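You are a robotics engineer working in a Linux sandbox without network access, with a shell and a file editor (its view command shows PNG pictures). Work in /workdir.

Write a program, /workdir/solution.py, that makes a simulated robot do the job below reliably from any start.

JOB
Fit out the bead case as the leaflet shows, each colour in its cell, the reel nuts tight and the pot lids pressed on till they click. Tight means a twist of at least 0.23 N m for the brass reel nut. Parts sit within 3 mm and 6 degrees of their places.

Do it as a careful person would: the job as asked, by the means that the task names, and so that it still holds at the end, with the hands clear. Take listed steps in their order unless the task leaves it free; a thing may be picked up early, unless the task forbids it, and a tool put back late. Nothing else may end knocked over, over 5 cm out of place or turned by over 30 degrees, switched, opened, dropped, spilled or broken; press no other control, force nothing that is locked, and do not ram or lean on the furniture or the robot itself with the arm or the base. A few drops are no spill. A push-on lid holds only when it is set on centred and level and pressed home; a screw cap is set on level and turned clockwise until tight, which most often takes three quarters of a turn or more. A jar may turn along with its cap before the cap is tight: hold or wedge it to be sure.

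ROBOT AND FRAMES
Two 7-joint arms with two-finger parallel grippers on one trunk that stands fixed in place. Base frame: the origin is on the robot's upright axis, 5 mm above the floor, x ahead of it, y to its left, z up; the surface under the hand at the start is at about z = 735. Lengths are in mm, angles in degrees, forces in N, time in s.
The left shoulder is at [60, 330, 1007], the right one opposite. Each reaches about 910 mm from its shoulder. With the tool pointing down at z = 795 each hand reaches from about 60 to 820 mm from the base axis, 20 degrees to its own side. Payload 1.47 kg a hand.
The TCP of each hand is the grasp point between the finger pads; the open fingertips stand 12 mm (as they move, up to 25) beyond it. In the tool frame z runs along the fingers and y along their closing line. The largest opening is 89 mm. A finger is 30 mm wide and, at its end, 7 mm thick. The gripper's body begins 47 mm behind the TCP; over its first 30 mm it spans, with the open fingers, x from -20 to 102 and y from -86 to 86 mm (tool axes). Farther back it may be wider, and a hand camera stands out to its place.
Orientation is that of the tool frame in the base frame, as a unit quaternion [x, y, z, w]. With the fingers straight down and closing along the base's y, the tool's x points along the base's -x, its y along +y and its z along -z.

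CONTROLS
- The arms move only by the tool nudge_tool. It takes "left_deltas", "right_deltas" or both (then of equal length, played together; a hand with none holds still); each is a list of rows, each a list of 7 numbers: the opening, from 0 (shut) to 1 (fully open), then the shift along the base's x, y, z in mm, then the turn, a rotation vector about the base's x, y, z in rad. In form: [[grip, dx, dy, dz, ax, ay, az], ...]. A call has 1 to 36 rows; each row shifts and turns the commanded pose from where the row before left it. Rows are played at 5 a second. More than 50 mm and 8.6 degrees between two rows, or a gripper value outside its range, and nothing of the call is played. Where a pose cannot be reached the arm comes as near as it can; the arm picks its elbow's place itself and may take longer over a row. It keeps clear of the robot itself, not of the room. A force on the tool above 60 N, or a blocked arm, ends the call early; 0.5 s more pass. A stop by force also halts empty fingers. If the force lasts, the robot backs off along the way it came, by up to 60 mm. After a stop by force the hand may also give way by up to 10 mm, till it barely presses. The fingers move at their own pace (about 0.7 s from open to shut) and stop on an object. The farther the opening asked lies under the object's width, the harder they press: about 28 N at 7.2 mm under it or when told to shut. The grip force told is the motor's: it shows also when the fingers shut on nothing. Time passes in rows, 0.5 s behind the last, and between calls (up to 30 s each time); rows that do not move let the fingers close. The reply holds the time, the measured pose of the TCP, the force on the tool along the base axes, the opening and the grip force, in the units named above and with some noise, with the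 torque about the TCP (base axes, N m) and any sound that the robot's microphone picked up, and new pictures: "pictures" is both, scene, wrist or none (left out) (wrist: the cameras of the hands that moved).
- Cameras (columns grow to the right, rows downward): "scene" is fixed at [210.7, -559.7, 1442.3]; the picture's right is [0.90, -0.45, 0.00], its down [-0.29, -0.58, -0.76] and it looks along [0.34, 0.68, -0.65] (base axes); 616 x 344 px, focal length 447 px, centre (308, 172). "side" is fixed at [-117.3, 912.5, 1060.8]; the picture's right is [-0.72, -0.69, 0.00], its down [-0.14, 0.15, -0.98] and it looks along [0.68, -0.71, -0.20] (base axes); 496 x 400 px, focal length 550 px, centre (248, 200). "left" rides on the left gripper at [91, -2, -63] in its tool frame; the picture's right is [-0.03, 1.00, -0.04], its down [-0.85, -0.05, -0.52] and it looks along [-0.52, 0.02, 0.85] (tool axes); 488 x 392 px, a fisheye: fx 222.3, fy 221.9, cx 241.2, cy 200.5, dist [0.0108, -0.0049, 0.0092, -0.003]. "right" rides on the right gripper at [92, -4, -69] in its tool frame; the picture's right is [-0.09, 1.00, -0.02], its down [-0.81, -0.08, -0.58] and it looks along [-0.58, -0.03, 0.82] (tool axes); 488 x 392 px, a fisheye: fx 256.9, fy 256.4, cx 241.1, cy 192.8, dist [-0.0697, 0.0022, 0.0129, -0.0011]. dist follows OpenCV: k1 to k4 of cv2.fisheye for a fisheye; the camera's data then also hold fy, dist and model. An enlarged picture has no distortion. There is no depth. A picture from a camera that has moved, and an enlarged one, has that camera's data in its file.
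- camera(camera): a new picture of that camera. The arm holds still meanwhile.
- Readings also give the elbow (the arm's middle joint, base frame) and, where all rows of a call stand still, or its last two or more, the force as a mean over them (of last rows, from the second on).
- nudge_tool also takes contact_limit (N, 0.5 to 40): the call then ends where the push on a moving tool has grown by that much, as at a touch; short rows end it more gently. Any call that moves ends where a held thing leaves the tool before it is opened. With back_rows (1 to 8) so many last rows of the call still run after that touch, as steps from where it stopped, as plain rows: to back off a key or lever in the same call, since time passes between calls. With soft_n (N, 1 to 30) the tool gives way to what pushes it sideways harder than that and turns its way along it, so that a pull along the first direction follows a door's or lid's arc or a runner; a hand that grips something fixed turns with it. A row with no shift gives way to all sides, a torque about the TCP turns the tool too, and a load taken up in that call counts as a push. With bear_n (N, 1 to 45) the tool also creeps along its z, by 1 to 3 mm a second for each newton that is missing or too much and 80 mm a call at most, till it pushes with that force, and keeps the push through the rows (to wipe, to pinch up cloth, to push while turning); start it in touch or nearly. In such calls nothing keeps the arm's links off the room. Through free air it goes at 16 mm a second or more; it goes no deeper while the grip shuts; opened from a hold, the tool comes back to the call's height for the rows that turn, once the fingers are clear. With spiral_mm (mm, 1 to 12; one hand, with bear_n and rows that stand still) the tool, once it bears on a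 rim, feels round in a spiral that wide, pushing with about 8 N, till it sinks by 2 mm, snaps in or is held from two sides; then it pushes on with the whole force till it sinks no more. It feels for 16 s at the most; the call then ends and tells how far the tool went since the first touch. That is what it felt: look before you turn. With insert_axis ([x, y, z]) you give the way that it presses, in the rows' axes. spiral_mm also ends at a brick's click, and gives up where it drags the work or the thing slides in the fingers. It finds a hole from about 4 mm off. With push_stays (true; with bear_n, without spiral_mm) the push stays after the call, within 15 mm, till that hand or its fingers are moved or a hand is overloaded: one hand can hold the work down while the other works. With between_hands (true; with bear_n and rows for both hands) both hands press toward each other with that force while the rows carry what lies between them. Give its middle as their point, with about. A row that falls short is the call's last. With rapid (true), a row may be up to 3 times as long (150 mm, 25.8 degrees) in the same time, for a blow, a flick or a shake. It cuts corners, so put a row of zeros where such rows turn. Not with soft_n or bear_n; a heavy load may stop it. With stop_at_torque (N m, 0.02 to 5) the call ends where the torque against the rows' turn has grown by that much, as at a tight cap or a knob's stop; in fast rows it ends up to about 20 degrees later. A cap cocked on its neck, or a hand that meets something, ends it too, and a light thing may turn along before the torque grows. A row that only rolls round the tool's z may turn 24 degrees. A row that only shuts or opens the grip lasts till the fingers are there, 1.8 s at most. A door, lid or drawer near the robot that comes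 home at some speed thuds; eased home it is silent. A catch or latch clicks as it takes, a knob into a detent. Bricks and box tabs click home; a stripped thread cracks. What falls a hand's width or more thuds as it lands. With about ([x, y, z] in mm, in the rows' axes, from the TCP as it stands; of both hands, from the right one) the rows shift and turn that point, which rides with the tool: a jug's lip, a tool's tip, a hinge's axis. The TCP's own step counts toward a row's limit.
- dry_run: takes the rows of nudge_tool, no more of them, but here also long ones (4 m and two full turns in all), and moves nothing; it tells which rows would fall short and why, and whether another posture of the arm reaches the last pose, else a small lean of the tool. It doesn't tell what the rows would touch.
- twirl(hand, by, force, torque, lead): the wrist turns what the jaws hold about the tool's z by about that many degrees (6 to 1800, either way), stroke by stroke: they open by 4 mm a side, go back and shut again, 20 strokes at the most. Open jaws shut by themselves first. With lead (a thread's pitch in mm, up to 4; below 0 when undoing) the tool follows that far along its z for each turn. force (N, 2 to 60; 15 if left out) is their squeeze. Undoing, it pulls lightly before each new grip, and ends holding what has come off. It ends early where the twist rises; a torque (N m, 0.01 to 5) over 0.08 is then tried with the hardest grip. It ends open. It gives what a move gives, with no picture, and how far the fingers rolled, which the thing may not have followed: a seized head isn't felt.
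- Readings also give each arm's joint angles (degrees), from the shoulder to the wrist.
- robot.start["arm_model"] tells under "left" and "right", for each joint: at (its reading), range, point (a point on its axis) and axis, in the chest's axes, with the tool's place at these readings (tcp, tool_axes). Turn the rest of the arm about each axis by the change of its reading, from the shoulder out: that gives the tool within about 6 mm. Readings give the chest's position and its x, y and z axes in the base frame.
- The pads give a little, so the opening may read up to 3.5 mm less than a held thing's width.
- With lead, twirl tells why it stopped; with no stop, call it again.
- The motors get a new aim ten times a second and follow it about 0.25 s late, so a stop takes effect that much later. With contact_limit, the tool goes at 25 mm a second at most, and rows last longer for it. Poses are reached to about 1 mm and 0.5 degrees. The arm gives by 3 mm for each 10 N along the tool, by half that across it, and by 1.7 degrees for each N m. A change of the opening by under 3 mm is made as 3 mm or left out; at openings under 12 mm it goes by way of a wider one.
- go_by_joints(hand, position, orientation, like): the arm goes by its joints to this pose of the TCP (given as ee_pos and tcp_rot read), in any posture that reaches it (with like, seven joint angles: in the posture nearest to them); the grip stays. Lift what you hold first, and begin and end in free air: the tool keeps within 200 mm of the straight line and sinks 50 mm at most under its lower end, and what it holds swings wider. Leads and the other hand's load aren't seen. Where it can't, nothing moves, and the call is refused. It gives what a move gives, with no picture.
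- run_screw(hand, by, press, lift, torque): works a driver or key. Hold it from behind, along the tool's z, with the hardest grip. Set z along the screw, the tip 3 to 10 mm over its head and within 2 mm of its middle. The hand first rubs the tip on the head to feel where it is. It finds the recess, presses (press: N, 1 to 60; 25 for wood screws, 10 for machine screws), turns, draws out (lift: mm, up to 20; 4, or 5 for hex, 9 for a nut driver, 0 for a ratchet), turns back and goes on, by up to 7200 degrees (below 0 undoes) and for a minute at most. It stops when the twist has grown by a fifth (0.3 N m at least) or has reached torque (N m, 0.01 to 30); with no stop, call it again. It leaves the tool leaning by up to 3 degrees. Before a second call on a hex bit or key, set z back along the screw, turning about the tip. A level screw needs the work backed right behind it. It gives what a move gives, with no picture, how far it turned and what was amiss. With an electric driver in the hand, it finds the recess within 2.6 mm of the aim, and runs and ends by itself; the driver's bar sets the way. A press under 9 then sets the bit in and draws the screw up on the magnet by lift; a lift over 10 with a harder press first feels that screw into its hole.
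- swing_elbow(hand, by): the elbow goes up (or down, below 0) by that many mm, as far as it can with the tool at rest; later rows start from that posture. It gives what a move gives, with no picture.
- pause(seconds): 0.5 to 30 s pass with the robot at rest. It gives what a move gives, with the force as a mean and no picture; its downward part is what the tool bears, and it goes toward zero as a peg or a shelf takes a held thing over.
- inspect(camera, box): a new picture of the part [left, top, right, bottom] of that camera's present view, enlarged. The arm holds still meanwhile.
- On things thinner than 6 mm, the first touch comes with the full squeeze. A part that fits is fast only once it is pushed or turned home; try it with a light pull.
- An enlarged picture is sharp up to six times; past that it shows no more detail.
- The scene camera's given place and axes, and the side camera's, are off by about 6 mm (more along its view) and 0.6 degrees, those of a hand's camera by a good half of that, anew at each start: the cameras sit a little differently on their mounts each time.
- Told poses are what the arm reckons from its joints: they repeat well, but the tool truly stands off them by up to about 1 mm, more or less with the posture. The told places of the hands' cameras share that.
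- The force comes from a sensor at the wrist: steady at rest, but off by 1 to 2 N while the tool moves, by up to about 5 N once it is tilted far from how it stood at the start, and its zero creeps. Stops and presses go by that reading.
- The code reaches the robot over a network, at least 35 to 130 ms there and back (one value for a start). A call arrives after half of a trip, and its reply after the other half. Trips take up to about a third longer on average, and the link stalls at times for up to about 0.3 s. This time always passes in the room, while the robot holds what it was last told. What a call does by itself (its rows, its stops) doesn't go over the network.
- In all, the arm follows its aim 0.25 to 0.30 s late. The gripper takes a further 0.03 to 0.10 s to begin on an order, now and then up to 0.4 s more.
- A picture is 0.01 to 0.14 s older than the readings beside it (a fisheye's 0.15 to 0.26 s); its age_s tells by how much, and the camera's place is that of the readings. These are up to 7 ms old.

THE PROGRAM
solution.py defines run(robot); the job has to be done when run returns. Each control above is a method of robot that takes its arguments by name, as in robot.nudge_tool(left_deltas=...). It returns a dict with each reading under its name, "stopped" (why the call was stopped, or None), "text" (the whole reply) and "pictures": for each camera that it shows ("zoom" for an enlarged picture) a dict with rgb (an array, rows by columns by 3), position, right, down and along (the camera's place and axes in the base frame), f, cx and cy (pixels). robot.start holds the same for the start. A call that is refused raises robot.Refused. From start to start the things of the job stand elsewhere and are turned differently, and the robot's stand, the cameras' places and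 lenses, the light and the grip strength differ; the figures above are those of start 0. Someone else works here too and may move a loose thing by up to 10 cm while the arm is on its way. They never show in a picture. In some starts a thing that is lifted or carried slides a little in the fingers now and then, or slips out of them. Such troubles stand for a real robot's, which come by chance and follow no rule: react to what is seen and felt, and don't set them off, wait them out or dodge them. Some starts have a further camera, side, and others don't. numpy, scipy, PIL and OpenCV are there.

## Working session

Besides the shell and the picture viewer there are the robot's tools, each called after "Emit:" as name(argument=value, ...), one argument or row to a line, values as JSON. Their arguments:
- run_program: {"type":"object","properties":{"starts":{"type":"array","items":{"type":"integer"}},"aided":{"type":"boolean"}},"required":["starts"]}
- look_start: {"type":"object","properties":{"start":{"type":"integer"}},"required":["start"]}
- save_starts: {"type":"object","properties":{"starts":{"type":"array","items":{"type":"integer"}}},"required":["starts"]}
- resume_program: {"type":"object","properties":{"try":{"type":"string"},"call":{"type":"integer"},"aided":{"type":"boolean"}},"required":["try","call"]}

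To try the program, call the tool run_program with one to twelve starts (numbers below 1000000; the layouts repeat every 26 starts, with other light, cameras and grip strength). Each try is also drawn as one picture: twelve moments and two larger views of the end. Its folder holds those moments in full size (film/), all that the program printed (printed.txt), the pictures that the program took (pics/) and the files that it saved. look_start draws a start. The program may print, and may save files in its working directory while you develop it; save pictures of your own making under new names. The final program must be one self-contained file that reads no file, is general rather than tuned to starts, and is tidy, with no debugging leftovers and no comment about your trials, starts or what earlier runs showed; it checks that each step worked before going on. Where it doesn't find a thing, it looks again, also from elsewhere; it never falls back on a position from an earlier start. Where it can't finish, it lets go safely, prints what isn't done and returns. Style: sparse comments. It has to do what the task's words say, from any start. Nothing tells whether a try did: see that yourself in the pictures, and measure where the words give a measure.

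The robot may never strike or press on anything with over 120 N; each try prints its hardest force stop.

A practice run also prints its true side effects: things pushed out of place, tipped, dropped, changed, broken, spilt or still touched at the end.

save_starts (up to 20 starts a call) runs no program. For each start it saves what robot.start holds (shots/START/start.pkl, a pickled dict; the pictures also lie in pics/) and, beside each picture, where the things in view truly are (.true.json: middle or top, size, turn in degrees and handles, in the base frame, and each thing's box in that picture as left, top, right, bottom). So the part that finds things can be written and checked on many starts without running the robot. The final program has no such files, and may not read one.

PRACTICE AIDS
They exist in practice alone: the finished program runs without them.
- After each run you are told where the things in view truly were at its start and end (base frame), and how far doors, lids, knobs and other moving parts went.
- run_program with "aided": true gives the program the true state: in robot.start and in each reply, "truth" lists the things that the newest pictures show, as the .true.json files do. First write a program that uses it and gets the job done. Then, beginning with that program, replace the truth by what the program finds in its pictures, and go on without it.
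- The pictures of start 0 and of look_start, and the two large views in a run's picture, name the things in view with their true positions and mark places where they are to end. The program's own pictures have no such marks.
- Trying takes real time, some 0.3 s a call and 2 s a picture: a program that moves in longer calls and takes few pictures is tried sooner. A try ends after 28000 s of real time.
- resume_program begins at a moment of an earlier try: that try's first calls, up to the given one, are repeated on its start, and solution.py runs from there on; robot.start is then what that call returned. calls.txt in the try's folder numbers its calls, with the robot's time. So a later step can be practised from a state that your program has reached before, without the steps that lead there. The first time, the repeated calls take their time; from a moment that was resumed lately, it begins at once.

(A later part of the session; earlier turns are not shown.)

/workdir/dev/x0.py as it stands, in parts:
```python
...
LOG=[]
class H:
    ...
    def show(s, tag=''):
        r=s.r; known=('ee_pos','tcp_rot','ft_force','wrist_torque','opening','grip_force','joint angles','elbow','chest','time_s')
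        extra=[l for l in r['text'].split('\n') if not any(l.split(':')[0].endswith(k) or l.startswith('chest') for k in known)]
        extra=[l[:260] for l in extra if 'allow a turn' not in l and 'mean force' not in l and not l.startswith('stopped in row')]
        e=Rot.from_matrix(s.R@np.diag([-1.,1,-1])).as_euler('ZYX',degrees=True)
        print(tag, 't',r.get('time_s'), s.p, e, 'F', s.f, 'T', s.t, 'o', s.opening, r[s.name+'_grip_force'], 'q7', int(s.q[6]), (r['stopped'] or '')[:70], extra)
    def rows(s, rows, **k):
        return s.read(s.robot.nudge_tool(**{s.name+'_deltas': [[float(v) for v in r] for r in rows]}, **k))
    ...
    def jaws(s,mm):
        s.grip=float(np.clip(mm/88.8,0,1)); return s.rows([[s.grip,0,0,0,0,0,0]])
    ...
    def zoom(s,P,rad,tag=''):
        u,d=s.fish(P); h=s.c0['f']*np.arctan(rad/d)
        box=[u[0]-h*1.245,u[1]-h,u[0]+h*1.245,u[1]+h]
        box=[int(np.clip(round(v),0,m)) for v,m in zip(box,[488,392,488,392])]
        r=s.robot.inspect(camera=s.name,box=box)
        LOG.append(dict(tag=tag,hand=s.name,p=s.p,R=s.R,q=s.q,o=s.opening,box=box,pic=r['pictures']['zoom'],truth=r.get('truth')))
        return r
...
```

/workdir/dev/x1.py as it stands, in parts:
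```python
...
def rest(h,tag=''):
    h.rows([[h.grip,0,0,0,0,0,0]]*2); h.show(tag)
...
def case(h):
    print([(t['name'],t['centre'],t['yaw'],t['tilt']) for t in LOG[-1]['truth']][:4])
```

View /workdir/tmp/a.png

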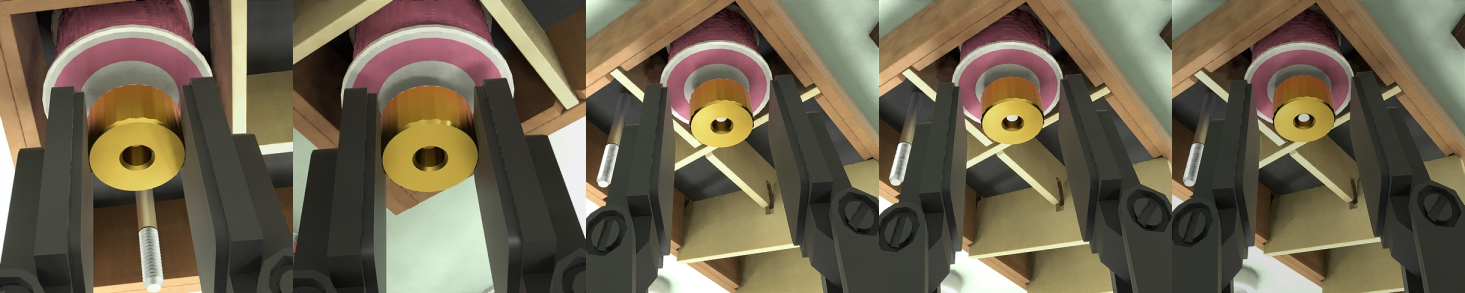

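```bash
cd /workdir && ls && ls dev runs tmp shots && cat dev/x0.py dev/x1.py dev/v0.py dev/sh.py
```

```text
dev
pics
runs
shots
solution.py
start0
tmp
dev:
a1.py
a2.py
a3.py
a4.py
e1.py
e10.py
e2.py
e3.py
e4.py
e5.py
e6.py
e7.py
e8.py
e9.py
sh.py
v0.py
x0.py
x1.py

runs:
002_start0
004_start0
005_start0
005_start26
006_start26
007_start26
008_start26
009_start26
010_start26
011_start26
012_start26
013_start26

shots:
0
1
10
11
2
26
27
3
4
5
52
53
6
7
8
9

tmp:
a.png
b.png
fix_005_start0.npy
fix_005_start26.npy
mont.py
tr.py
import time, pickle
import numpy as np, cv2
from scipy.spatial.transform import Rotation as Rot
np.set_printoptions(precision=2, suppress=True, linewidth=200)
def rz(d): return Rot.from_euler('z', d, degrees=True).as_matrix()
def down(yaw, lean=0):
    return rz(yaw) @ Rot.from_euler('y', -lean, degrees=True).as_matrix() @ np.diag([-1., 1, -1])
LOG=[]
class H:
    def __init__(s, robot, name):
        s.robot, s.name = robot, name
        s.read(robot.start); s.grip = s.opening/88.8 if robot.start[name+'_grip_force']<1 else 0.
        s.grip=min(1,s.grip)
    def read(s, r):
        n = s.name; s.r=r
        s.p = np.array(r[n+'_ee_pos'], float); s.R = Rot.from_quat(r[n+'_tcp_rot']).as_matrix()
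        s.f = np.array(r[n+'_ft_force']); s.t = np.array(r[n+'_wrist_torque']); s.opening = r[n+'_opening']; s.q = np.array(r[n+'_joint angles'])
        return r
    def show(s, tag=''):
        r=s.r; known=('ee_pos','tcp_rot','ft_force','wrist_torque','opening','grip_force','joint angles','elbow','chest','time_s')
        extra=[l for l in r['text'].split('\n') if not any(l.split(':')[0].endswith(k) or l.startswith('chest') for k in known)]
        extra=[l[:260] for l in extra if 'allow a turn' not in l and 'mean force' not in l and not l.startswith('stopped in row')]
        e=Rot.from_matrix(s.R@np.diag([-1.,1,-1])).as_euler('ZYX',degrees=True)
        print(tag, 't',r.get('time_s'), s.p, e, 'F', s.f, 'T', s.t, 'o', s.opening, r[s.name+'_grip_force'], 'q7', int(s.q[6]), (r['stopped'] or '')[:70], extra)
    def rows(s, rows, **k):
        return s.read(s.robot.nudge_tool(**{s.name+'_deltas': [[float(v) for v in r] for r in rows]}, **k))
    def go(s, p, R=None, grip=None, step=45, spin=0, hold=0, **k):
        if grip is not None: s.grip = grip
        R = s.R if R is None else R
        d = np.array(p, float) - s.p
        R0=s.R; w = Rot.from_matrix(R @ (rz(spin)@R0).T).as_rotvec()
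        n = int(max(1, np.ceil(np.linalg.norm(d)/step), np.ceil((np.degrees(np.linalg.norm(w))+abs(spin))/8)))
        Rs=[Rot.from_rotvec(w*i/n).as_matrix()@rz(spin*i/n)@R0 for i in range(n+1)]
        rows = [[s.grip, *(d/n), *Rot.from_matrix(Rs[i+1]@Rs[i].T).as_rotvec()] for i in range(n)]+[[s.grip,0,0,0,0,0,0]]*hold
        for i in range(0, len(rows), 36):
            r = s.rows(rows[i:i+36], **k)
            if r['stopped']: break
        return r
    def by(s,d,**k): return s.go(s.p+np.array(d,float),**k)
    def jaws(s,mm):
        s.grip=float(np.clip(mm/88.8,0,1)); return s.rows([[s.grip,0,0,0,0,0,0]])
    def gbj(s,p,R,like=None):
        k={} if like is None else dict(like=[float(v) for v in like])
        return s.read(s.robot.go_by_joints(hand=s.name,position=[float(v) for v in p],orientation=[float(v) for v in Rot.from_matrix(R).as_quat()],**k))
    def fish(s,P):
        c=s.robot.start['pictures'].get(s.name) if not hasattr(s,'c0') else None
        if not hasattr(s,'c0'):
            s.c0=s.robot.camera(camera=s.name)['pictures'][s.name]; c=s.c0
            s.ct=s.R.T@(c['position']-s.p); s.cR=s.R.T@np.array([c['right'],c['down'],c['along']]).T
        c=s.c0; v=(s.R@s.cR).T@(np.array(P)-s.p-s.R@s.ct)
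        r=np.hypot(v[0],v[1]); th=np.arctan2(r,v[2]); k=c['dist']; td=th*(1+k[0]*th**2+k[1]*th**4+k[2]*th**6+k[3]*th**8)
        return np.array([c['cx']+c['f']*td*v[0]/r, c['cy']+c['fy']*td*v[1]/r]), np.linalg.norm(v)
    def zoom(s,P,rad,tag=''):
        u,d=s.fish(P); h=s.c0['f']*np.arctan(rad/d)
        box=[u[0]-h*1.245,u[1]-h,u[0]+h*1.245,u[1]+h]
        box=[int(np.clip(round(v),0,m)) for v,m in zip(box,[488,392,488,392])]
        r=s.robot.inspect(camera=s.name,box=box)
        LOG.append(dict(tag=tag,hand=s.name,p=s.p,R=s.R,q=s.q,o=s.opening,box=box,pic=r['pictures']['zoom'],truth=r.get('truth')))
        return r
    def shot(s,tag=''):
        r=s.robot.camera(camera=s.name)
        LOG.append(dict(tag=tag,hand=s.name,p=s.p,R=s.R,q=s.q,o=s.opening,pic=r['pictures'][s.name],truth=r.get('truth')))
        return r
def fixed(robot,cam,P,rad,tag='',_c={}):
    if cam not in _c: _c[cam]=robot.camera(camera=cam)['pictures'][cam]
    c=_c[cam]; v=np.array([c['right'],c['down'],c['along']])@(np.array(P)-c['position'])
    u=np.array([c['cx'],c['cy']])+c['f']*v[:2]/v[2]; h=c['f']*rad/v[2]; Hh,W=c['rgb'].shape[:2]
    box=[int(np.clip(round(v),0,m)) for v,m in zip([u[0]-h,u[1]-h,u[0]+h,u[1]+h],[W,Hh,W,Hh])]
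    r=robot.inspect(camera=cam,box=box); LOG.append(dict(tag=tag,hand=cam,pic=r['pictures']['zoom'],truth=r.get('truth'))); return r
def run(robot):
    try: main(robot)
    finally: pickle.dump(LOG,open('log.pkl','wb'))
def exact(h,p,R=None,**k):
    h.go(p,R,hold=2,**k)
def rest(h,tag=''):
    h.rows([[h.grip,0,0,0,0,0,0]]*2); h.show(tag)
C=np.array([512.54,104.23,735.3]); Rc=rz(93.37); Z=np.array([0,0,1.])
def park(h):
    s=1 if h.name=='left' else -1
    h.gbj([330,s*560,1000],down(180+s*40),like=[-40,-20,0,140,0,60,0]); h.show('park'); print(h.q)
def case(h):
    print([(t['name'],t['centre'],t['yaw'],t['tilt']) for t in LOG[-1]['truth']][:4])
import numpy as np, cv2, pickle
from scipy.spatial.transform import Rotation as Rot
from scipy.optimize import least_squares
from scipy import ndimage
np.set_printoptions(precision=2, suppress=True, linewidth=200)
def rz(d): return Rot.from_euler('z', d, degrees=True).as_matrix()
class View:
    def __init__(s,pic,fix=np.zeros(6)):
        s.pic=pic; s.rgb=pic['rgb'].astype(np.float32)
        u,_,vt=np.linalg.svd(np.array([pic['right'],pic['down'],pic['along']])); s.A0=u@vt; s.p0=np.array(pic['position'],float)
        s.f=np.array([pic['f'],pic.get('fy',pic['f'])]); s.c=np.array([pic['cx'],pic['cy']])-0.5; s.dist=pic.get('dist'); s.set(fix)
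    def set(s,fix):
        s.pos=s.p0+s.A0.T@fix[:3]; s.A=Rot.from_rotvec(np.radians(fix[3:6])).as_matrix().T@s.A0; s.k=1+(fix[6]/100 if len(fix)>6 else 0); return s
    def project(s,P):
        v=(np.asarray(P,float)-s.pos)@s.A.T
        if s.dist is None: return s.c+s.k*s.f*v[...,:2]/np.maximum(v[...,2:],1e-3)
        r=np.hypot(v[...,0],v[...,1])+1e-9; t=np.arctan2(r,v[...,2]); k=s.dist; t2=t*t
        return s.c+s.k*s.f*v[...,:2]*(t*(1+t2*(k[0]+t2*(k[1]+t2*(k[2]+t2*k[3]))))/r)[...,None]
    def ray(s,uv):
        x=(np.asarray(uv,float)-s.c)/s.f/s.k
        return np.concatenate([x,np.ones_like(x[...,:1])],-1)@s.A
    def plane(s,uv,z):
        d=s.ray(uv); return s.pos+d*((z-s.pos[2])/d[...,2])[...,None]
    def sample(s,uv,img=None):
        uv=uv.astype(np.float32)
        return cv2.remap(s.rgb if img is None else img,uv[...,0],uv[...,1],cv2.INTER_LINEAR,borderMode=cv2.BORDER_CONSTANT)
    def ortho(s,c,R,w,h,res):
        a,b=np.meshgrid(np.arange(-w,w+1e-6,res),np.arange(h,-h-1e-6,-res))
        return s.sample(s.project(np.array(c)+a[...,None]*R[:,0]+b[...,None]*R[:,1]))
def ring(c,r,n=72):
    a=np.linspace(0,2*np.pi,n,endpoint=False); return np.array(c)+r*np.c_[np.cos(a),np.sin(a),0*a]
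def tile(ims,cols,out=None):
    h=max(i.shape[0] for i in ims); w=max(i.shape[1] for i in ims); rows=(len(ims)+cols-1)//cols
    M=np.zeros((rows*h,cols*w,3),np.uint8)
    for k,i in enumerate(ims): M[k//cols*h:k//cols*h+i.shape[0],k%cols*w:k%cols*w+i.shape[1]]=np.clip(i if i.ndim==3 else i[...,None],0,255)
    if out: cv2.imwrite(out,M[...,::-1])
    return M
import sys,glob; sys.path.insert(0,'/workdir/dev')
from v0 import *
run=sorted(glob.glob('/workdir/runs/*'))[-1] if sys.argv[1]=='-' else '/workdir/runs/'+sys.argv[1]
L=[l for l in pickle.load(open(run+'/log.pkl','rb')) if l['tag'] and l['tag']!='hand']
sc=float(sys.argv[3])
tile([cv2.resize(l['pic']['rgb'],None,fx=sc,fy=sc,interpolation=cv2.INTER_AREA) for l in L],int(sys.argv[2]),'/workdir/tmp/a.png')
```

```bash
cd /workdir && cat dev/e10.py; cat dev/e9.py; cat tmp/tr.py tmp/mont.py; tail -30 runs/013_start26/printed.txt; tail -5 runs/013_start26/calls.txt
```

```text
def main(robot):
    R=H(robot,'right')
    T=np.array([536.9,190.4,789.2])
    R.go(T+40*Z,down(180),hold=2); R.go(T+31*Z,down(180),step=5,hold=2); R.show('above')
    R.by([0,0,-20],step=1,contact_limit=2); R.show('down'); R.zoom(R.p-25*Z,25,'nut')
    R.rows([[0,-.6,-.6,-2,0,0,0]]); R.show('push')
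    for i in range(4):
        R.rows([[0,0,0,-.1,0,0,-np.radians(10)]]*3); R.show('turn')
    R.zoom(R.p-25*Z,25,'nut')
    R.rows([[0,1.2,1.2,4,0,0,0]]); R.show('pull')
    R.rows([[0,-.6,-.6,-2,0,0,0]]); R.show('back')
    for i in range(3):
        R.read(robot.twirl(hand='right',by=360,lead=1.0,force=20,torque=0.3)); R.show('twirl'); R.zoom(T,35,'nut'); case(R)
def main(robot):
    R=H(robot,'right')
    P=np.array([520.6,-78.9,735.3])
    def pot(): print([(t['name'],t['centre'],t['foot_top_z'],t['tilt']) for t in LOG[-1]['truth'] if 'green' in t['name'] or 'lid' in t['name']])
    fixed(robot,'scene',P+45*Z,30,'lid')
    R.by([1.2,.6,8]); R.by([0,0,12],step=3,hold=2); R.show('pull'); fixed(robot,'scene',P+45*Z,30,'lid'); pot()
    R.by([0,0,-30],step=1.5,contact_limit=3); R.show('down')
    R.jaws(58); R.by([0,0,25]); R.jaws(0); R.go(np.r_[R.p[:2],822],down(180),hold=1);R.by([0,0,-14],step=1.5,contact_limit=2); R.show('touch')
    for i in range(8):
        R.rows([[0,-1,-.5,-3.5,0,0,0]]); R.show('press')
    R.by([8,4,28]); R.by([0,0,10]); R.jaws(58); R.go(np.r_[R.p[:2],809],down(180),step=10,hold=1); fixed(robot,'scene',P+45*Z,30,'lid'); fixed(robot,'side',P+45*Z,30,'lid');R.zoom(P+45*Z,30,'lid'); R.jaws(0)
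    R.by([0,0,12],step=3,hold=2); R.show('pull'); fixed(robot,'scene',P+45*Z,30,'lid'); pot()
import json,pickle,glob,numpy as np,sys
def truth(s):
    T={}
    for c in ['scene','left','right','side']:
        try: d=json.load(open(f'/workdir/shots/{s}/pics/000_{c}.true.json'))
        except: continue
        for t in d['things']: T[(t['name'],tuple(t['centre']))]=t
    return [t for k,t in sorted(T.items())]
if __name__=='__main__':
  for s in sys.argv[1:]:
    st=pickle.load(open(f'/workdir/shots/{s}/start.pkl','rb'))
    print(s,list(st['pictures']),st['chest position'],'; '.join(f"{t['name'][:6]} {[int(v) for v in t['centre']]} {int(t['size'][0])} {int(t['yaw'])}" for t in truth(s)))
import sys,cv2,numpy as np
def mont(files,out,cols=2,scale=1.0):
    ims=[cv2.imread(f) for f in files]
    ims=[cv2.resize(i,None,fx=scale,fy=scale,interpolation=cv2.INTER_CUBIC if scale>1 else cv2.INTER_AREA) for i in ims]
    h=max(i.shape[0] for i in ims); w=max(i.shape[1] for i in ims)
    rows=(len(ims)+cols-1)//cols
    M=np.zeros((rows*h,cols*w,3),np.uint8)
    for k,i in enumerate(ims):
        M[k//cols*h:k//cols*h+i.shape[0],k%cols*w:k%cols*w+i.shape[1]]=i
    cv2.imwrite(out,M)
if __name__=='__main__':
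    mont(sys.argv[4:],sys.argv[1],int(sys.argv[2]),float(sys.argv[3]))
above t 121.2 [537.9 190.3 820.9] [-179.89    0.      0.  ] F [-0.3  0.  -0.3] T [ 0.   -0.04  0.  ] o 22.3 28.1 q7 53  []
down t 124.5 [537.1 190.7 810.9] [-179.89   -0.      0.11] F [0.3 0.5 0.6] T [-0.02  0.01  0.01] o 22.3 28.2 q7 53 stopped in row 13 (right hand): the force on the tool changed by as mu []
push t 125.3 [537.1 190.7 810.9] [-179.89   -0.      0.11] F [-0.5 -0.7  3.5] T [-0.06  0.05  0.02] o 22.3 28.3 q7 53  []
turn t 126.5 [537.1 190.7 810.8] [149.87  -0.08   0.14] F [-0.8 -0.8  3.2] T [-0.02  0.04  0.03] o 22.3 27.8 q7 82  []
turn t 127.8 [537.1 190.6 810.7] [119.74  -0.2    0.12] F [-1.5 -1.   3.6] T [-0.03  0.05  0.03] o 22.3 27.4 q7 110  []
turn t 128.9 [537.  190.6 810.6] [90.   -0.24  0.08] F [-2.  -1.8  4.8] T [-0.01  0.06  0.03] o 22.3 28.1 q7 138  []
turn t 130.1 [536.9 190.6 810.5] [59.84 -0.31  0.08] F [-1.6 -1.5  4.7] T [-0.06  0.01  0.03] o 22.3 27.6 q7 166  []
pull t 130.9 [537.1 190.7 810.6] [59.84 -0.06  0.1 ] F [-1.4 -1.1 -0.5] T [-0.03 -0.03 -0.01] o 22.3 27.9 q7 166  []
back t 131.8 [537.9 191.  810.6] [59.84 -0.31  0.08] F [0.4 0.1 1.6] T [-0.01 -0.05 -0.01] o 22.3 28.3 q7 166  []
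twirl t 166.8 [537.8 191.8 810.7] [-120.41   -0.14   -0.21] F [-0.2 -0.2  0. ] T [ 0.02 -0.03  0.  ] o 34.4 0.0 q7 -6  ['fingers rolled: 360.0', 'strokes: 4']
[('oak bead case', [514.0, 105.0, 762.0], 93.0, 0), ('long divider', [514.0, 105.0, 757.0], -87.0, 0), ('short divider', [511.0, 161.0, 757.0], -177.0, 0), ('short divider', [514.0, 105.0, 774.0], -177.0, 12)]
twirl t 194.8 [537.  191.2 809.5] [-120.25   -0.34   -0.33] F [-0.2  0.1  0.4] T [-0.02 -0.03  0.  ] o 34.4 0.0 q7 -7  ['fingers rolled: 360.0', 'strokes: 4']
[('oak bead case', [514.0, 105.0, 762.0], 93.0, 0), ('long divider', [514.0, 105.0, 757.0], -87.0, 0), ('short divider', [511.0, 161.0, 757.0], -177.0, 0), ('short divider', [514.0, 105.0, 774.0], -177.0, 12)]
twirl t 222.2 [536.9 191.6 808.2] [-120.92   -0.46   -0.13] F [0.  0.2 0.2] T [-0.04  0.   -0.01] o 34.4 0.1 q7 -7  ['fingers rolled: 360.0', 'strokes: 4']
[('oak bead case', [513.0, 105.0, 762.0], 94.0, 0), ('long divider', [513.0, 105.0, 757.0], -87.0, 0), ('short divider', [510.0, 161.0, 757.0], -177.0, 0), ('short divider', [514.0, 105.0, 774.0], -176.0, 12)]
89 166.9 s inspect
90 194.8 s twirl
91 194.8 s inspect
92 222.2 s twirl
93 222.4 s inspect
```

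View /workdir/start0/pics/000_scene.png

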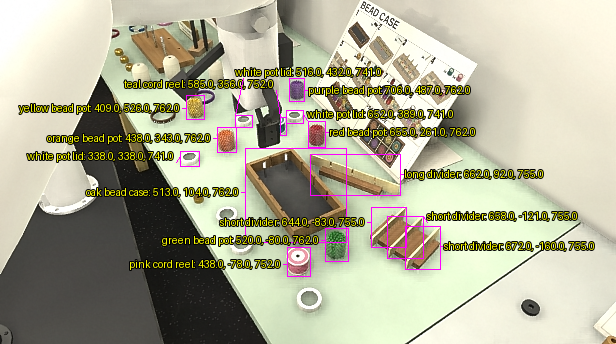

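```bash
cd /workdir && cat > dev/e11.py <<'E'
def main(robot):
    R=H(robot,'right')
    T=np.array([536.9,190.4,789.2])
    R.zoom(T,35,'nut'); case(R)
    g=34/88.8
    a=np.radians(23.5)
    R.rows([[g,0,0,0,0,0,a]]*6+[[g,0,0,0,0,0,0]]); R.show('back')
    for i in range(8):
        R.jaws(0); R.show('shut')
        r=R.rows([[0,0,0,-23.5/360,0,0,-a]]*12,stop_at_torque=0.08); R.show('turn')
        R.zoom(T,35,'nut'); case(R)
        if r['stopped']: break
        R.jaws(34)
        R.rows([[g,0,0,0,0,0,a]]*12+[[g,0,0,0,0,0,0]]); R.show('back')
    rest(R,'rest')
    for i in range(8):
        r=R.rows([[0,0,0,0,0,0,-np.radians(2)]]*2+[[0,0,0,0,0,0,0]]*2); R.show('turn')
        R.zoom(T,35,''); case(R)
E
cat dev/x0.py dev/x1.py dev/e11.py > solution.py
```

```text
(no output)
```

Emit:
resume_program(
  try="013_start26",
  call=93,
  aided=true,
)

```text
start 26: the program ran to its end; ended at 280 s after 43 calls; force stops 0; side effects: case nut1 is still touched; picture: runs/014_start26/film.png
truly, at the start (base frame, mm): oak bead case middle [513.0, 104.0, 762.0], turned 93.0 degrees; long divider middle [662.0, 92.0, 755.0], turned -56.0 degrees; short divider middle [644.0, -83.0, 755.0], turned -160.0 degrees; short divider middle [658.0, -121.0, 755.0], turned -160.0 degrees; short divider middle [672.0, -160.0, 755.0], turned -160.0 degrees; orange bead pot middle [438.0, 343.0, 762.0], turned -26.0 degrees; green bead pot middle [520.0, -80.0, 762.0], turned 6.0 degrees; yellow bead pot middle [409.0, 526.0, 762.0], turned 175.0 degrees; blue bead pot middle [537.0, 514.0, 762.0], turned -178.0 degrees; purple bead pot middle [706.0, 487.0, 762.0], turned -169.0 degrees; red bead pot middle [655.0, 261.0, 762.0], turned -27.0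 degrees; pink cord reel middle [438.0, -78.0, 752.0], turned 13.0 degrees; teal cord reel middle [585.0, 356.0, 752.0], turned -131.0 degrees; white pot lid middle [652.0, 389.0, 741.0], turned 96.0 degrees; white pot lid middle [338.0, 338.0, 741.0], turned -37.0 degrees; white pot lid middle [516.0, 432.0, 741.0], turned 85.0 degrees
truly, at the end (base frame, mm): oak bead case middle [513.0, 106.0, 762.0], turned 93.0 degrees; long divider middle [513.0, 106.0, 757.0], turned -87.0 degrees; short divider middle [510.0, 162.0, 757.0], turned -177.0 degrees; short divider middle [514.0, 106.0, 772.0], turned -177.0 degrees; short divider middle [517.0, 49.0, 774.0], turned -177.0 degrees; orange bead pot middle [438.0, 343.0, 762.0], turned -26.0 degrees; green bead pot middle [520.0, -80.0, 762.0], turned 6.0 degrees; yellow bead pot middle [409.0, 526.0, 762.0], turned 175.0 degrees; blue bead pot middle [537.0, 514.0, 762.0], turned -178.0 degrees; purple bead pot middle [706.0, 487.0, 762.0], turned -169.0 degrees; red bead pot middle [655.0, 261.0, 762.0], turned -27.0 degrees; pink cord reel middle [536.0, 193.0, 759.0], turned 19.0 degrees; teal cord reel middle [585.0, 356.0, 752.0], turned -131.0 degrees; white pot lid middle [652.0, 389.0, 741.0], turned 96.0 degrees; white pot lid middle [338.0, 338.0, 741.0], turned -37.0 degrees; white pot lid middle [516.0, 432.0, 741.0], turned 85.0 degrees
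k bead case', [514.0, 106.0, 762.0], 94.0, 0), ('long divider', [514.0, 106.0, 757.0], -86.0, 0), ('short divider', [510.0, 162.0, 757.0], -176.0, 0), ('short divider', [515.0, 106.0, 772.0], -176.0, 14)]
turn t 271.1 [535.9 192.5 803.3] [134.21  -0.71  -0.2 ] F [-0.3  0.3  0.5] T [-0.12  0.05  0.09] o 22.3 27.6 q7 90  []
[('oak bead case', [514.0, 106.0, 762.0], 94.0, 0), ('long divider', [514.0, 106.0, 757.0], -86.0, 0), ('short divider', [510.0, 162.0, 757.0], -176.0, 0), ('short divider', [515.0, 106.0, 772.0], -176.0, 14)]
turn t 272.6 [536.1 192.3 803.3] [130.2   -0.71  -0.17] F [0.2 0.3 0.3] T [-0.1   0.06  0.07] o 22.3 27.8 q7 94  []
[('oak bead case', [514.0, 106.0, 762.0], 94.0, 0), ('long divider', [514.0, 106.0, 757.0], -86.0, 0), ('short divider', [510.0, 162.0, 757.0], -176.0, 0), ('short divider', [515.0, 106.0, 772.0], -176.0, 14)]
turn t 274.0 [535.9 192.6 803.3] [126.    -0.77  -0.25] F [0.4 1.4 0.2] T [ 0.   -0.06  0.01] o 22.0 27.4 q7 98  []
[('oak bead case', [514.0, 106.0, 762.0], 94.0, 0), ('long divider', [514.0, 106.0, 757.0], -86.0, 0), ('short divider', [510.0, 162.0, 757.0], -176.0, 0), ('short divider', [515.0, 106.0, 772.0], -176.0, 14)]
turn t 275.4 [536.2 192.3 803.3] [122.    -0.82  -0.07] F [0.2 0.3 0.2] T [ 0.01 -0.07  0.01] o 22.0 28.0 q7 102  []
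[('oak bead case', [514.0, 106.0, 762.0], 94.0, 0), ('long divider', [514.0, 106.0, 757.0], -86.0, 0), ('short divider', [510.0, 162.0, 757.0], -176.0, 0), ('short divider', [515.0, 106.0, 772.0], -176.0, 14)]
turn t 276.8 [536.2 192.2 803.3] [118.31  -0.73  -0.1 ] F [-0.4 -0.1  0.3] T [-0.05 -0.04  0.13] o 21.7 28.2 q7 105  []
[('oak bead case', [514.0, 106.0, 762.0], 94.0, 0), ('long divider', [514.0, 106.0, 757.0], -86.0, 0), ('short divider', [510.0, 162.0, 757.0], -176.0, 0), ('short divider', [515.0, 106.0, 772.0], -176.0, 14)]
turn t 278.2 [536.1 192.4 803.2] [114.5   -0.73  -0.08] F [-0.2  0.2  0.6] T [-0.06  0.05  0.2 ] o 22.0 27.8 q7 109  []
[('oak bead case', [514.0, 106.0, 762.0], 94.0, 0), ('long divider', [514.0, 106.0, 757.0], -86.0, 0), ('short divider', [510.0, 162.0, 757.0], -176.0, 0), ('short divider', [515.0, 106.0, 772.0], -176.0, 14)]
turn t 279.7 [536.1 192.5 803.2] [110.36  -0.8   -0.14] F [0.6 0.4 0.3] T [-0.06  0.09  0.16] o 22.0 28.1 q7 113  []
[('oak bead case', [513.0, 106.0, 762.0], 93.0, 0), ('long divider', [513.0, 106.0, 757.0], -87.0, 0), ('short divider', [510.0, 162.0, 757.0], -177.0, 0), ('short divider', [514.0, 106.0, 772.0], -177.0, 14)]
```

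```bash
cd /workdir && cut -c1-260 runs/014_start26/printed.txt | sed -e "s/, ('long.*//" 
```

```text
[('oak bead case', [513.0, 105.0, 762.0], 94.0, 0)
back t 224.5 [536.2 192.  808.5] [20.04 -0.77 -0.25] F [0.  0.5 0. ] T [-0.06  0.02  0.01] o 34.4 0.1 q7 -141  []
shut t 225.7 [536.3 192.  808.7] [20.04 -0.77 -0.25] F [0.  0.1 0. ] T [-0.01 -0.04 -0.01] o 22.0 27.5 q7 -141  []
turn t 229.8 [536.1 192.1 807.9] [98.03 -0.79 -0.38] F [0.2 0.1 0.2] T [-0.01  0.02  0.01] o 22.0 27.8 q7 125  []
[('oak bead case', [513.0, 105.0, 762.0], 94.0, 0)
back t 234.0 [536.5 191.4 807. ] [20.04 -0.45 -0.08] F [0.  0.4 0.2] T [-0.05  0.01  0.  ] o 34.1 0.0 q7 -141  []
shut t 235.0 [536.4 191.6 807.3] [20.04 -0.45 -0.08] F [-0.1  0.   0.3] T [-0.03  0.01  0.01] o 22.3 28.1 q7 -141  []
turn t 238.8 [536.4 191.6 806.6] [98.03 -0.64 -0.21] F [-0.6 -0.3  0.2] T [ 0.03  0.01 -0.02] o 22.3 27.8 q7 125  []
[('oak bead case', [514.0, 105.0, 762.0], 94.0, 0)
back t 243.0 [536.5 192.  806. ] [20.28 -0.58  0.01] F [-0.2  0.4  0.2] T [-0.06 -0.02 -0.01] o 34.4 0.0 q7 -142  []
shut t 243.9 [536.7 192.  806.1] [20.28 -0.58  0.01] F [0.4 0.3 0.5] T [-0.06 -0.01  0.01] o 22.0 27.6 q7 -142  []
turn t 247.7 [536.  192.5 805.4] [97.71 -0.87 -0.3 ] F [-0.2  0.3  0.1] T [-0.03 -0.07  0.02] o 22.0 27.5 q7 126  []
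[('oak bead case', [513.0, 105.0, 762.0], 94.0, 0)
back t 252.3 [536.2 192.8 804.9] [20.28 -0.68 -0.12] F [-0.1  0.2  0.3] T [-0.04 -0.01  0.  ] o 34.1 0.1 q7 -141  []
shut t 253.5 [536.4 192.6 804.9] [20.17 -0.66 -0.23] F [0.3 0.  0.4] T [-0.07 -0.03 -0.01] o 22.3 28.1 q7 -141  []
turn t 257.6 [536.2 192.  804.2] [97.87 -0.64 -0.21] F [-0.4  0.7  0.5] T [-0.07 -0.02 -0.03] o 22.0 27.8 q7 125  []
[('oak bead case', [514.0, 105.0, 762.0], 93.0, 0)
back t 261.8 [536.3 192.2 804. ] [20.04 -0.56 -0.1 ] F [0.1 0.1 0.1] T [-0.02  0.02  0.  ] o 34.4 0.1 q7 -141  []
shut t 263.2 [536.3 192.2 803.8] [20.04 -0.56 -0.1 ] F [ 0.3 -0.2  0.1] T [-0.05 -0.01  0.  ] o 22.3 27.8 q7 -141  []
turn t 267.3 [536.5 192.2 803.2] [141.72  -0.73  -0.35] F [0.1 0.6 0.3] T [-0.07  0.01 -0.07] o 22.0 27.9 q7 83 stopped in row 11 (right hand): the torque grew by the amount asked; t []
[('oak bead case', [514.0, 106.0, 762.0], 94.0, 0)
rest t 268.3 [536.4 192.2 803.2] [141.83  -0.69  -0.25] F [ 0.6 -0.1  0.4] T [-0.04 -0.02 -0.03] o 22.0 28.0 q7 83  []
turn t 269.7 [535.9 192.5 803.3] [138.06  -0.7   -0.22] F [-0.6 -0.1  0.8] T [-0.1   0.06  0.16] o 22.3 28.1 q7 87  []
[('oak bead case', [514.0, 106.0, 762.0], 94.0, 0)
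turn t 271.1 [535.9 192.5 803.3] [134.21  -0.71  -0.2 ] F [-0.3  0.3  0.5] T [-0.12  0.05  0.09] o 22.3 27.6 q7 90  []
[('oak bead case', [514.0, 106.0, 762.0], 94.0, 0)
turn t 272.6 [536.1 192.3 803.3] [130.2   -0.71  -0.17] F [0.2 0.3 0.3] T [-0.1   0.06  0.07] o 22.3 27.8 q7 94  []
[('oak bead case', [514.0, 106.0, 762.0], 94.0, 0)
turn t 274.0 [535.9 192.6 803.3] [126.    -0.77  -0.25] F [0.4 1.4 0.2] T [ 0.   -0.06  0.01] o 22.0 27.4 q7 98  []
[('oak bead case', [514.0, 106.0, 762.0], 94.0, 0)
turn t 275.4 [536.2 192.3 803.3] [122.    -0.82  -0.07] F [0.2 0.3 0.2] T [ 0.01 -0.07  0.01] o 22.0 28.0 q7 102  []
[('oak bead case', [514.0, 106.0, 762.0], 94.0, 0)
turn t 276.8 [536.2 192.2 803.3] [118.31  -0.73  -0.1 ] F [-0.4 -0.1  0.3] T [-0.05 -0.04  0.13] o 21.7 28.2 q7 105  []
[('oak bead case', [514.0, 106.0, 762.0], 94.0, 0)
turn t 278.2 [536.1 192.4 803.2] [114.5   -0.73  -0.08] F [-0.2  0.2  0.6] T [-0.06  0.05  0.2 ] o 22.0 27.8 q7 109  []
[('oak bead case', [514.0, 106.0, 762.0], 94.0, 0)
turn t 279.7 [536.1 192.5 803.2] [110.36  -0.8   -0.14] F [0.6 0.4 0.3] T [-0.06  0.09  0.16] o 22.0 28.1 q7 113  []
[('oak bead case', [513.0, 106.0, 762.0], 93.0, 0)
```

```bash
cd /workdir && tail -2 runs/014_start26/calls.txt; cat > dev/e12.py <<'E'
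def tq(R,n=5):
    v=[]
    for i in range(n):
        R.rows([[R.grip,0,0,0,0,0,0]]); v.append(R.t[2])
    return np.array(v)
def main(robot):
    R=H(robot,'right')
    T=np.array([536.9,190.4,789.2])
    r=robot.pause(seconds=1); print(r['text'])
    for i in range(14):
        r=R.rows([[0,0,0,0,0,0,-np.radians(3)]]*2); R.show('turn')
        v=tq(R); print(v,v.mean())
        R.zoom(T,35,'n' if i%2 else ''); print([(t['name'],t['centre'],t['yaw']) for t in LOG[-1]['truth'] if 'case' in t['name'] or 'reel' in t['name'] or 'nut' in t['name']])
E
cat dev/x0.py dev/x1.py dev/e12.py > solution.py
```

```text
135 279.7 s nudge_tool
136 279.7 s inspect
```

Emit:
resume_program(
  try="014_start26",
  call=136,
  aided=true,
)

```text
start 26: the program ran to its end; ended at 352 s after 100 calls; force stops 0; side effects: case nut1 is still touched; picture: runs/015_start26/film.png
truly, at the start (base frame, mm): oak bead case middle [513.0, 104.0, 762.0], turned 93.0 degrees; long divider middle [662.0, 92.0, 755.0], turned -56.0 degrees; short divider middle [644.0, -83.0, 755.0], turned -160.0 degrees; short divider middle [658.0, -121.0, 755.0], turned -160.0 degrees; short divider middle [672.0, -160.0, 755.0], turned -160.0 degrees; orange bead pot middle [438.0, 343.0, 762.0], turned -26.0 degrees; green bead pot middle [520.0, -80.0, 762.0], turned 6.0 degrees; yellow bead pot middle [409.0, 526.0, 762.0], turned 175.0 degrees; blue bead pot middle [537.0, 514.0, 762.0], turned -178.0 degrees; purple bead pot middle [706.0, 487.0, 762.0], turned -169.0 degrees; red bead pot middle [655.0, 261.0, 762.0], turned -27.0 degrees; pink cord reel middle [438.0, -78.0, 752.0], turned 13.0 degrees; teal cord reel middle [585.0, 356.0, 752.0], turned -131.0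 degrees; white pot lid middle [652.0, 389.0, 741.0], turned 96.0 degrees; white pot lid middle [338.0, 338.0, 741.0], turned -37.0 degrees; white pot lid middle [516.0, 432.0, 741.0], turned 85.0 degrees
truly, at the end (base frame, mm): oak bead case middle [512.0, 105.0, 763.0], turned 93.0 degrees; long divider middle [512.0, 105.0, 757.0], turned -87.0 degrees; short divider middle [509.0, 162.0, 758.0], turned -177.0 degrees; short divider middle [513.0, 106.0, 773.0], turned -177.0 degrees; short divider middle [515.0, 49.0, 773.0], turned -177.0 degrees; orange bead pot middle [438.0, 343.0, 762.0], turned -26.0 degrees; green bead pot middle [520.0, -80.0, 762.0], turned 6.0 degrees; yellow bead pot middle [409.0, 526.0, 762.0], turned 175.0 degrees; blue bead pot middle [537.0, 514.0, 762.0], turned -178.0 degrees; purple bead pot middle [706.0, 487.0, 762.0], turned -169.0 degrees; red bead pot middle [655.0, 261.0, 762.0], turned -27.0 degrees; pink cord reel middle [535.0, 192.0, 760.0], turned 18.0 degrees; teal cord reel middle [585.0, 356.0, 752.0], turned -131.0 degrees; white pot lid middle [652.0, 389.0, 741.0], turned 96.0 degrees; white pot lid middle [338.0, 338.0, 741.0], turned -37.0 degrees; white pot lid middle [516.0, 432.0, 741.0], turned 85.0 degrees
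 752.0], -131.0)]
turn t 311.7 [536.3 192.7 803. ] [67.98 -0.76 -0.1 ] F [0.5 0.  0.2] T [-0.02 -0.05  0.08] o 22.3 28.1 q7 153  []
[ 0.08 -0.01  0.05 -0.03  0.02] 0.022000000000000002
[('oak bead case', [513.0, 105.0, 762.0], 93.0), ('pink cord reel', [536.0, 192.0, 759.0], 19.0), ('teal cord reel', [585.0, 356.0, 752.0], -131.0)]
turn t 316.7 [536.2 192.6 803. ] [61.85 -0.71 -0.16] F [ 0.  -0.3  0.1] T [0.04 0.04 0.02] o 22.0 27.7 q7 159  []
[-0.02 -0.07 -0.01 -0.1  -0.07] -0.054000000000000006
[('oak bead case', [513.0, 105.0, 762.0], 93.0), ('pink cord reel', [536.0, 192.0, 759.0], 19.0), ('teal cord reel', [585.0, 356.0, 752.0], -131.0)]
turn t 321.7 [536.2 192.7 803. ] [56.21 -0.67  0.03] F [-0.1 -0.2  0.2] T [-0.02 -0.05  0.11] o 21.7 28.3 q7 164  []
[0.08 0.08 0.07 0.08 0.03] 0.06799999999999999
[('oak bead case', [513.0, 105.0, 762.0], 93.0), ('pink cord reel', [536.0, 192.0, 759.0], 19.0), ('teal cord reel', [585.0, 356.0, 752.0], -131.0)]
turn t 326.6 [536.4 192.5 802.9] [50.16 -0.57 -0.4 ] F [ 0.  -0.4  0.3] T [-0.02 -0.03  0.22] o 22.0 27.8 q7 170  []
[0.21 0.16 0.18 0.06 0.16] 0.15400000000000003
[('oak bead case', [513.0, 105.0, 762.0], 93.0), ('pink cord reel', [536.0, 192.0, 759.0], 18.0), ('teal cord reel', [585.0, 356.0, 752.0], -131.0)]
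turn t 331.5 [536.3 192.7 802.9] [44.31 -0.64 -0.26] F [ 0.1 -0.9  0.2] T [-0.02 -0.07  0.16] o 22.3 27.9 q7 175  []
[0.14 0.15 0.03 0.04 0.08] 0.08800000000000001
[('oak bead case', [512.0, 106.0, 762.0], 93.0), ('pink cord reel', [536.0, 192.0, 759.0], 18.0), ('teal cord reel', [585.0, 356.0, 752.0], -131.0)]
turn t 336.4 [537.2 191.3 802.5] [38.07 -0.58 -0.44] F [ 0.1 -2.3 -0.1] T [0.   0.   0.06] o 22.3 27.6 q7 175  []
[-0.03  0.09  0.03  0.    0.06] 0.03
[('oak bead case', [512.0, 105.0, 762.0], 92.0), ('pink cord reel', [536.0, 192.0, 759.0], 18.0), ('teal cord reel', [585.0, 356.0, 752.0], -131.0)]
turn t 342.0 [537.1 191.4 803.2] [31.58 -0.66 -0.19] F [-0.7  0.7 -0.1] T [ 0.05  0.03 -0.15] o 22.0 27.7 q7 175  []
[-0.04 -0.01 -0.02 -0.01 -0.01] -0.018
[('oak bead case', [512.0, 106.0, 763.0], 92.0), ('pink cord reel', [536.0, 192.0, 760.0], 18.0), ('teal cord reel', [585.0, 356.0, 752.0], -131.0)]
turn t 347.6 [535.5 192.2 803.2] [30.85 -0.8  -0.1 ] F [-0.2  1.   0. ] T [ 0.01  0.   -0.07] o 22.0 27.7 q7 175  []
[-0.09 -0.08 -0.08 -0.07 -0.07] -0.078
[('oak bead case', [512.0, 105.0, 763.0], 93.0), ('pink cord reel', [535.0, 192.0, 760.0], 18.0), ('teal cord reel', [585.0, 356.0, 752.0], -131.0)]
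```

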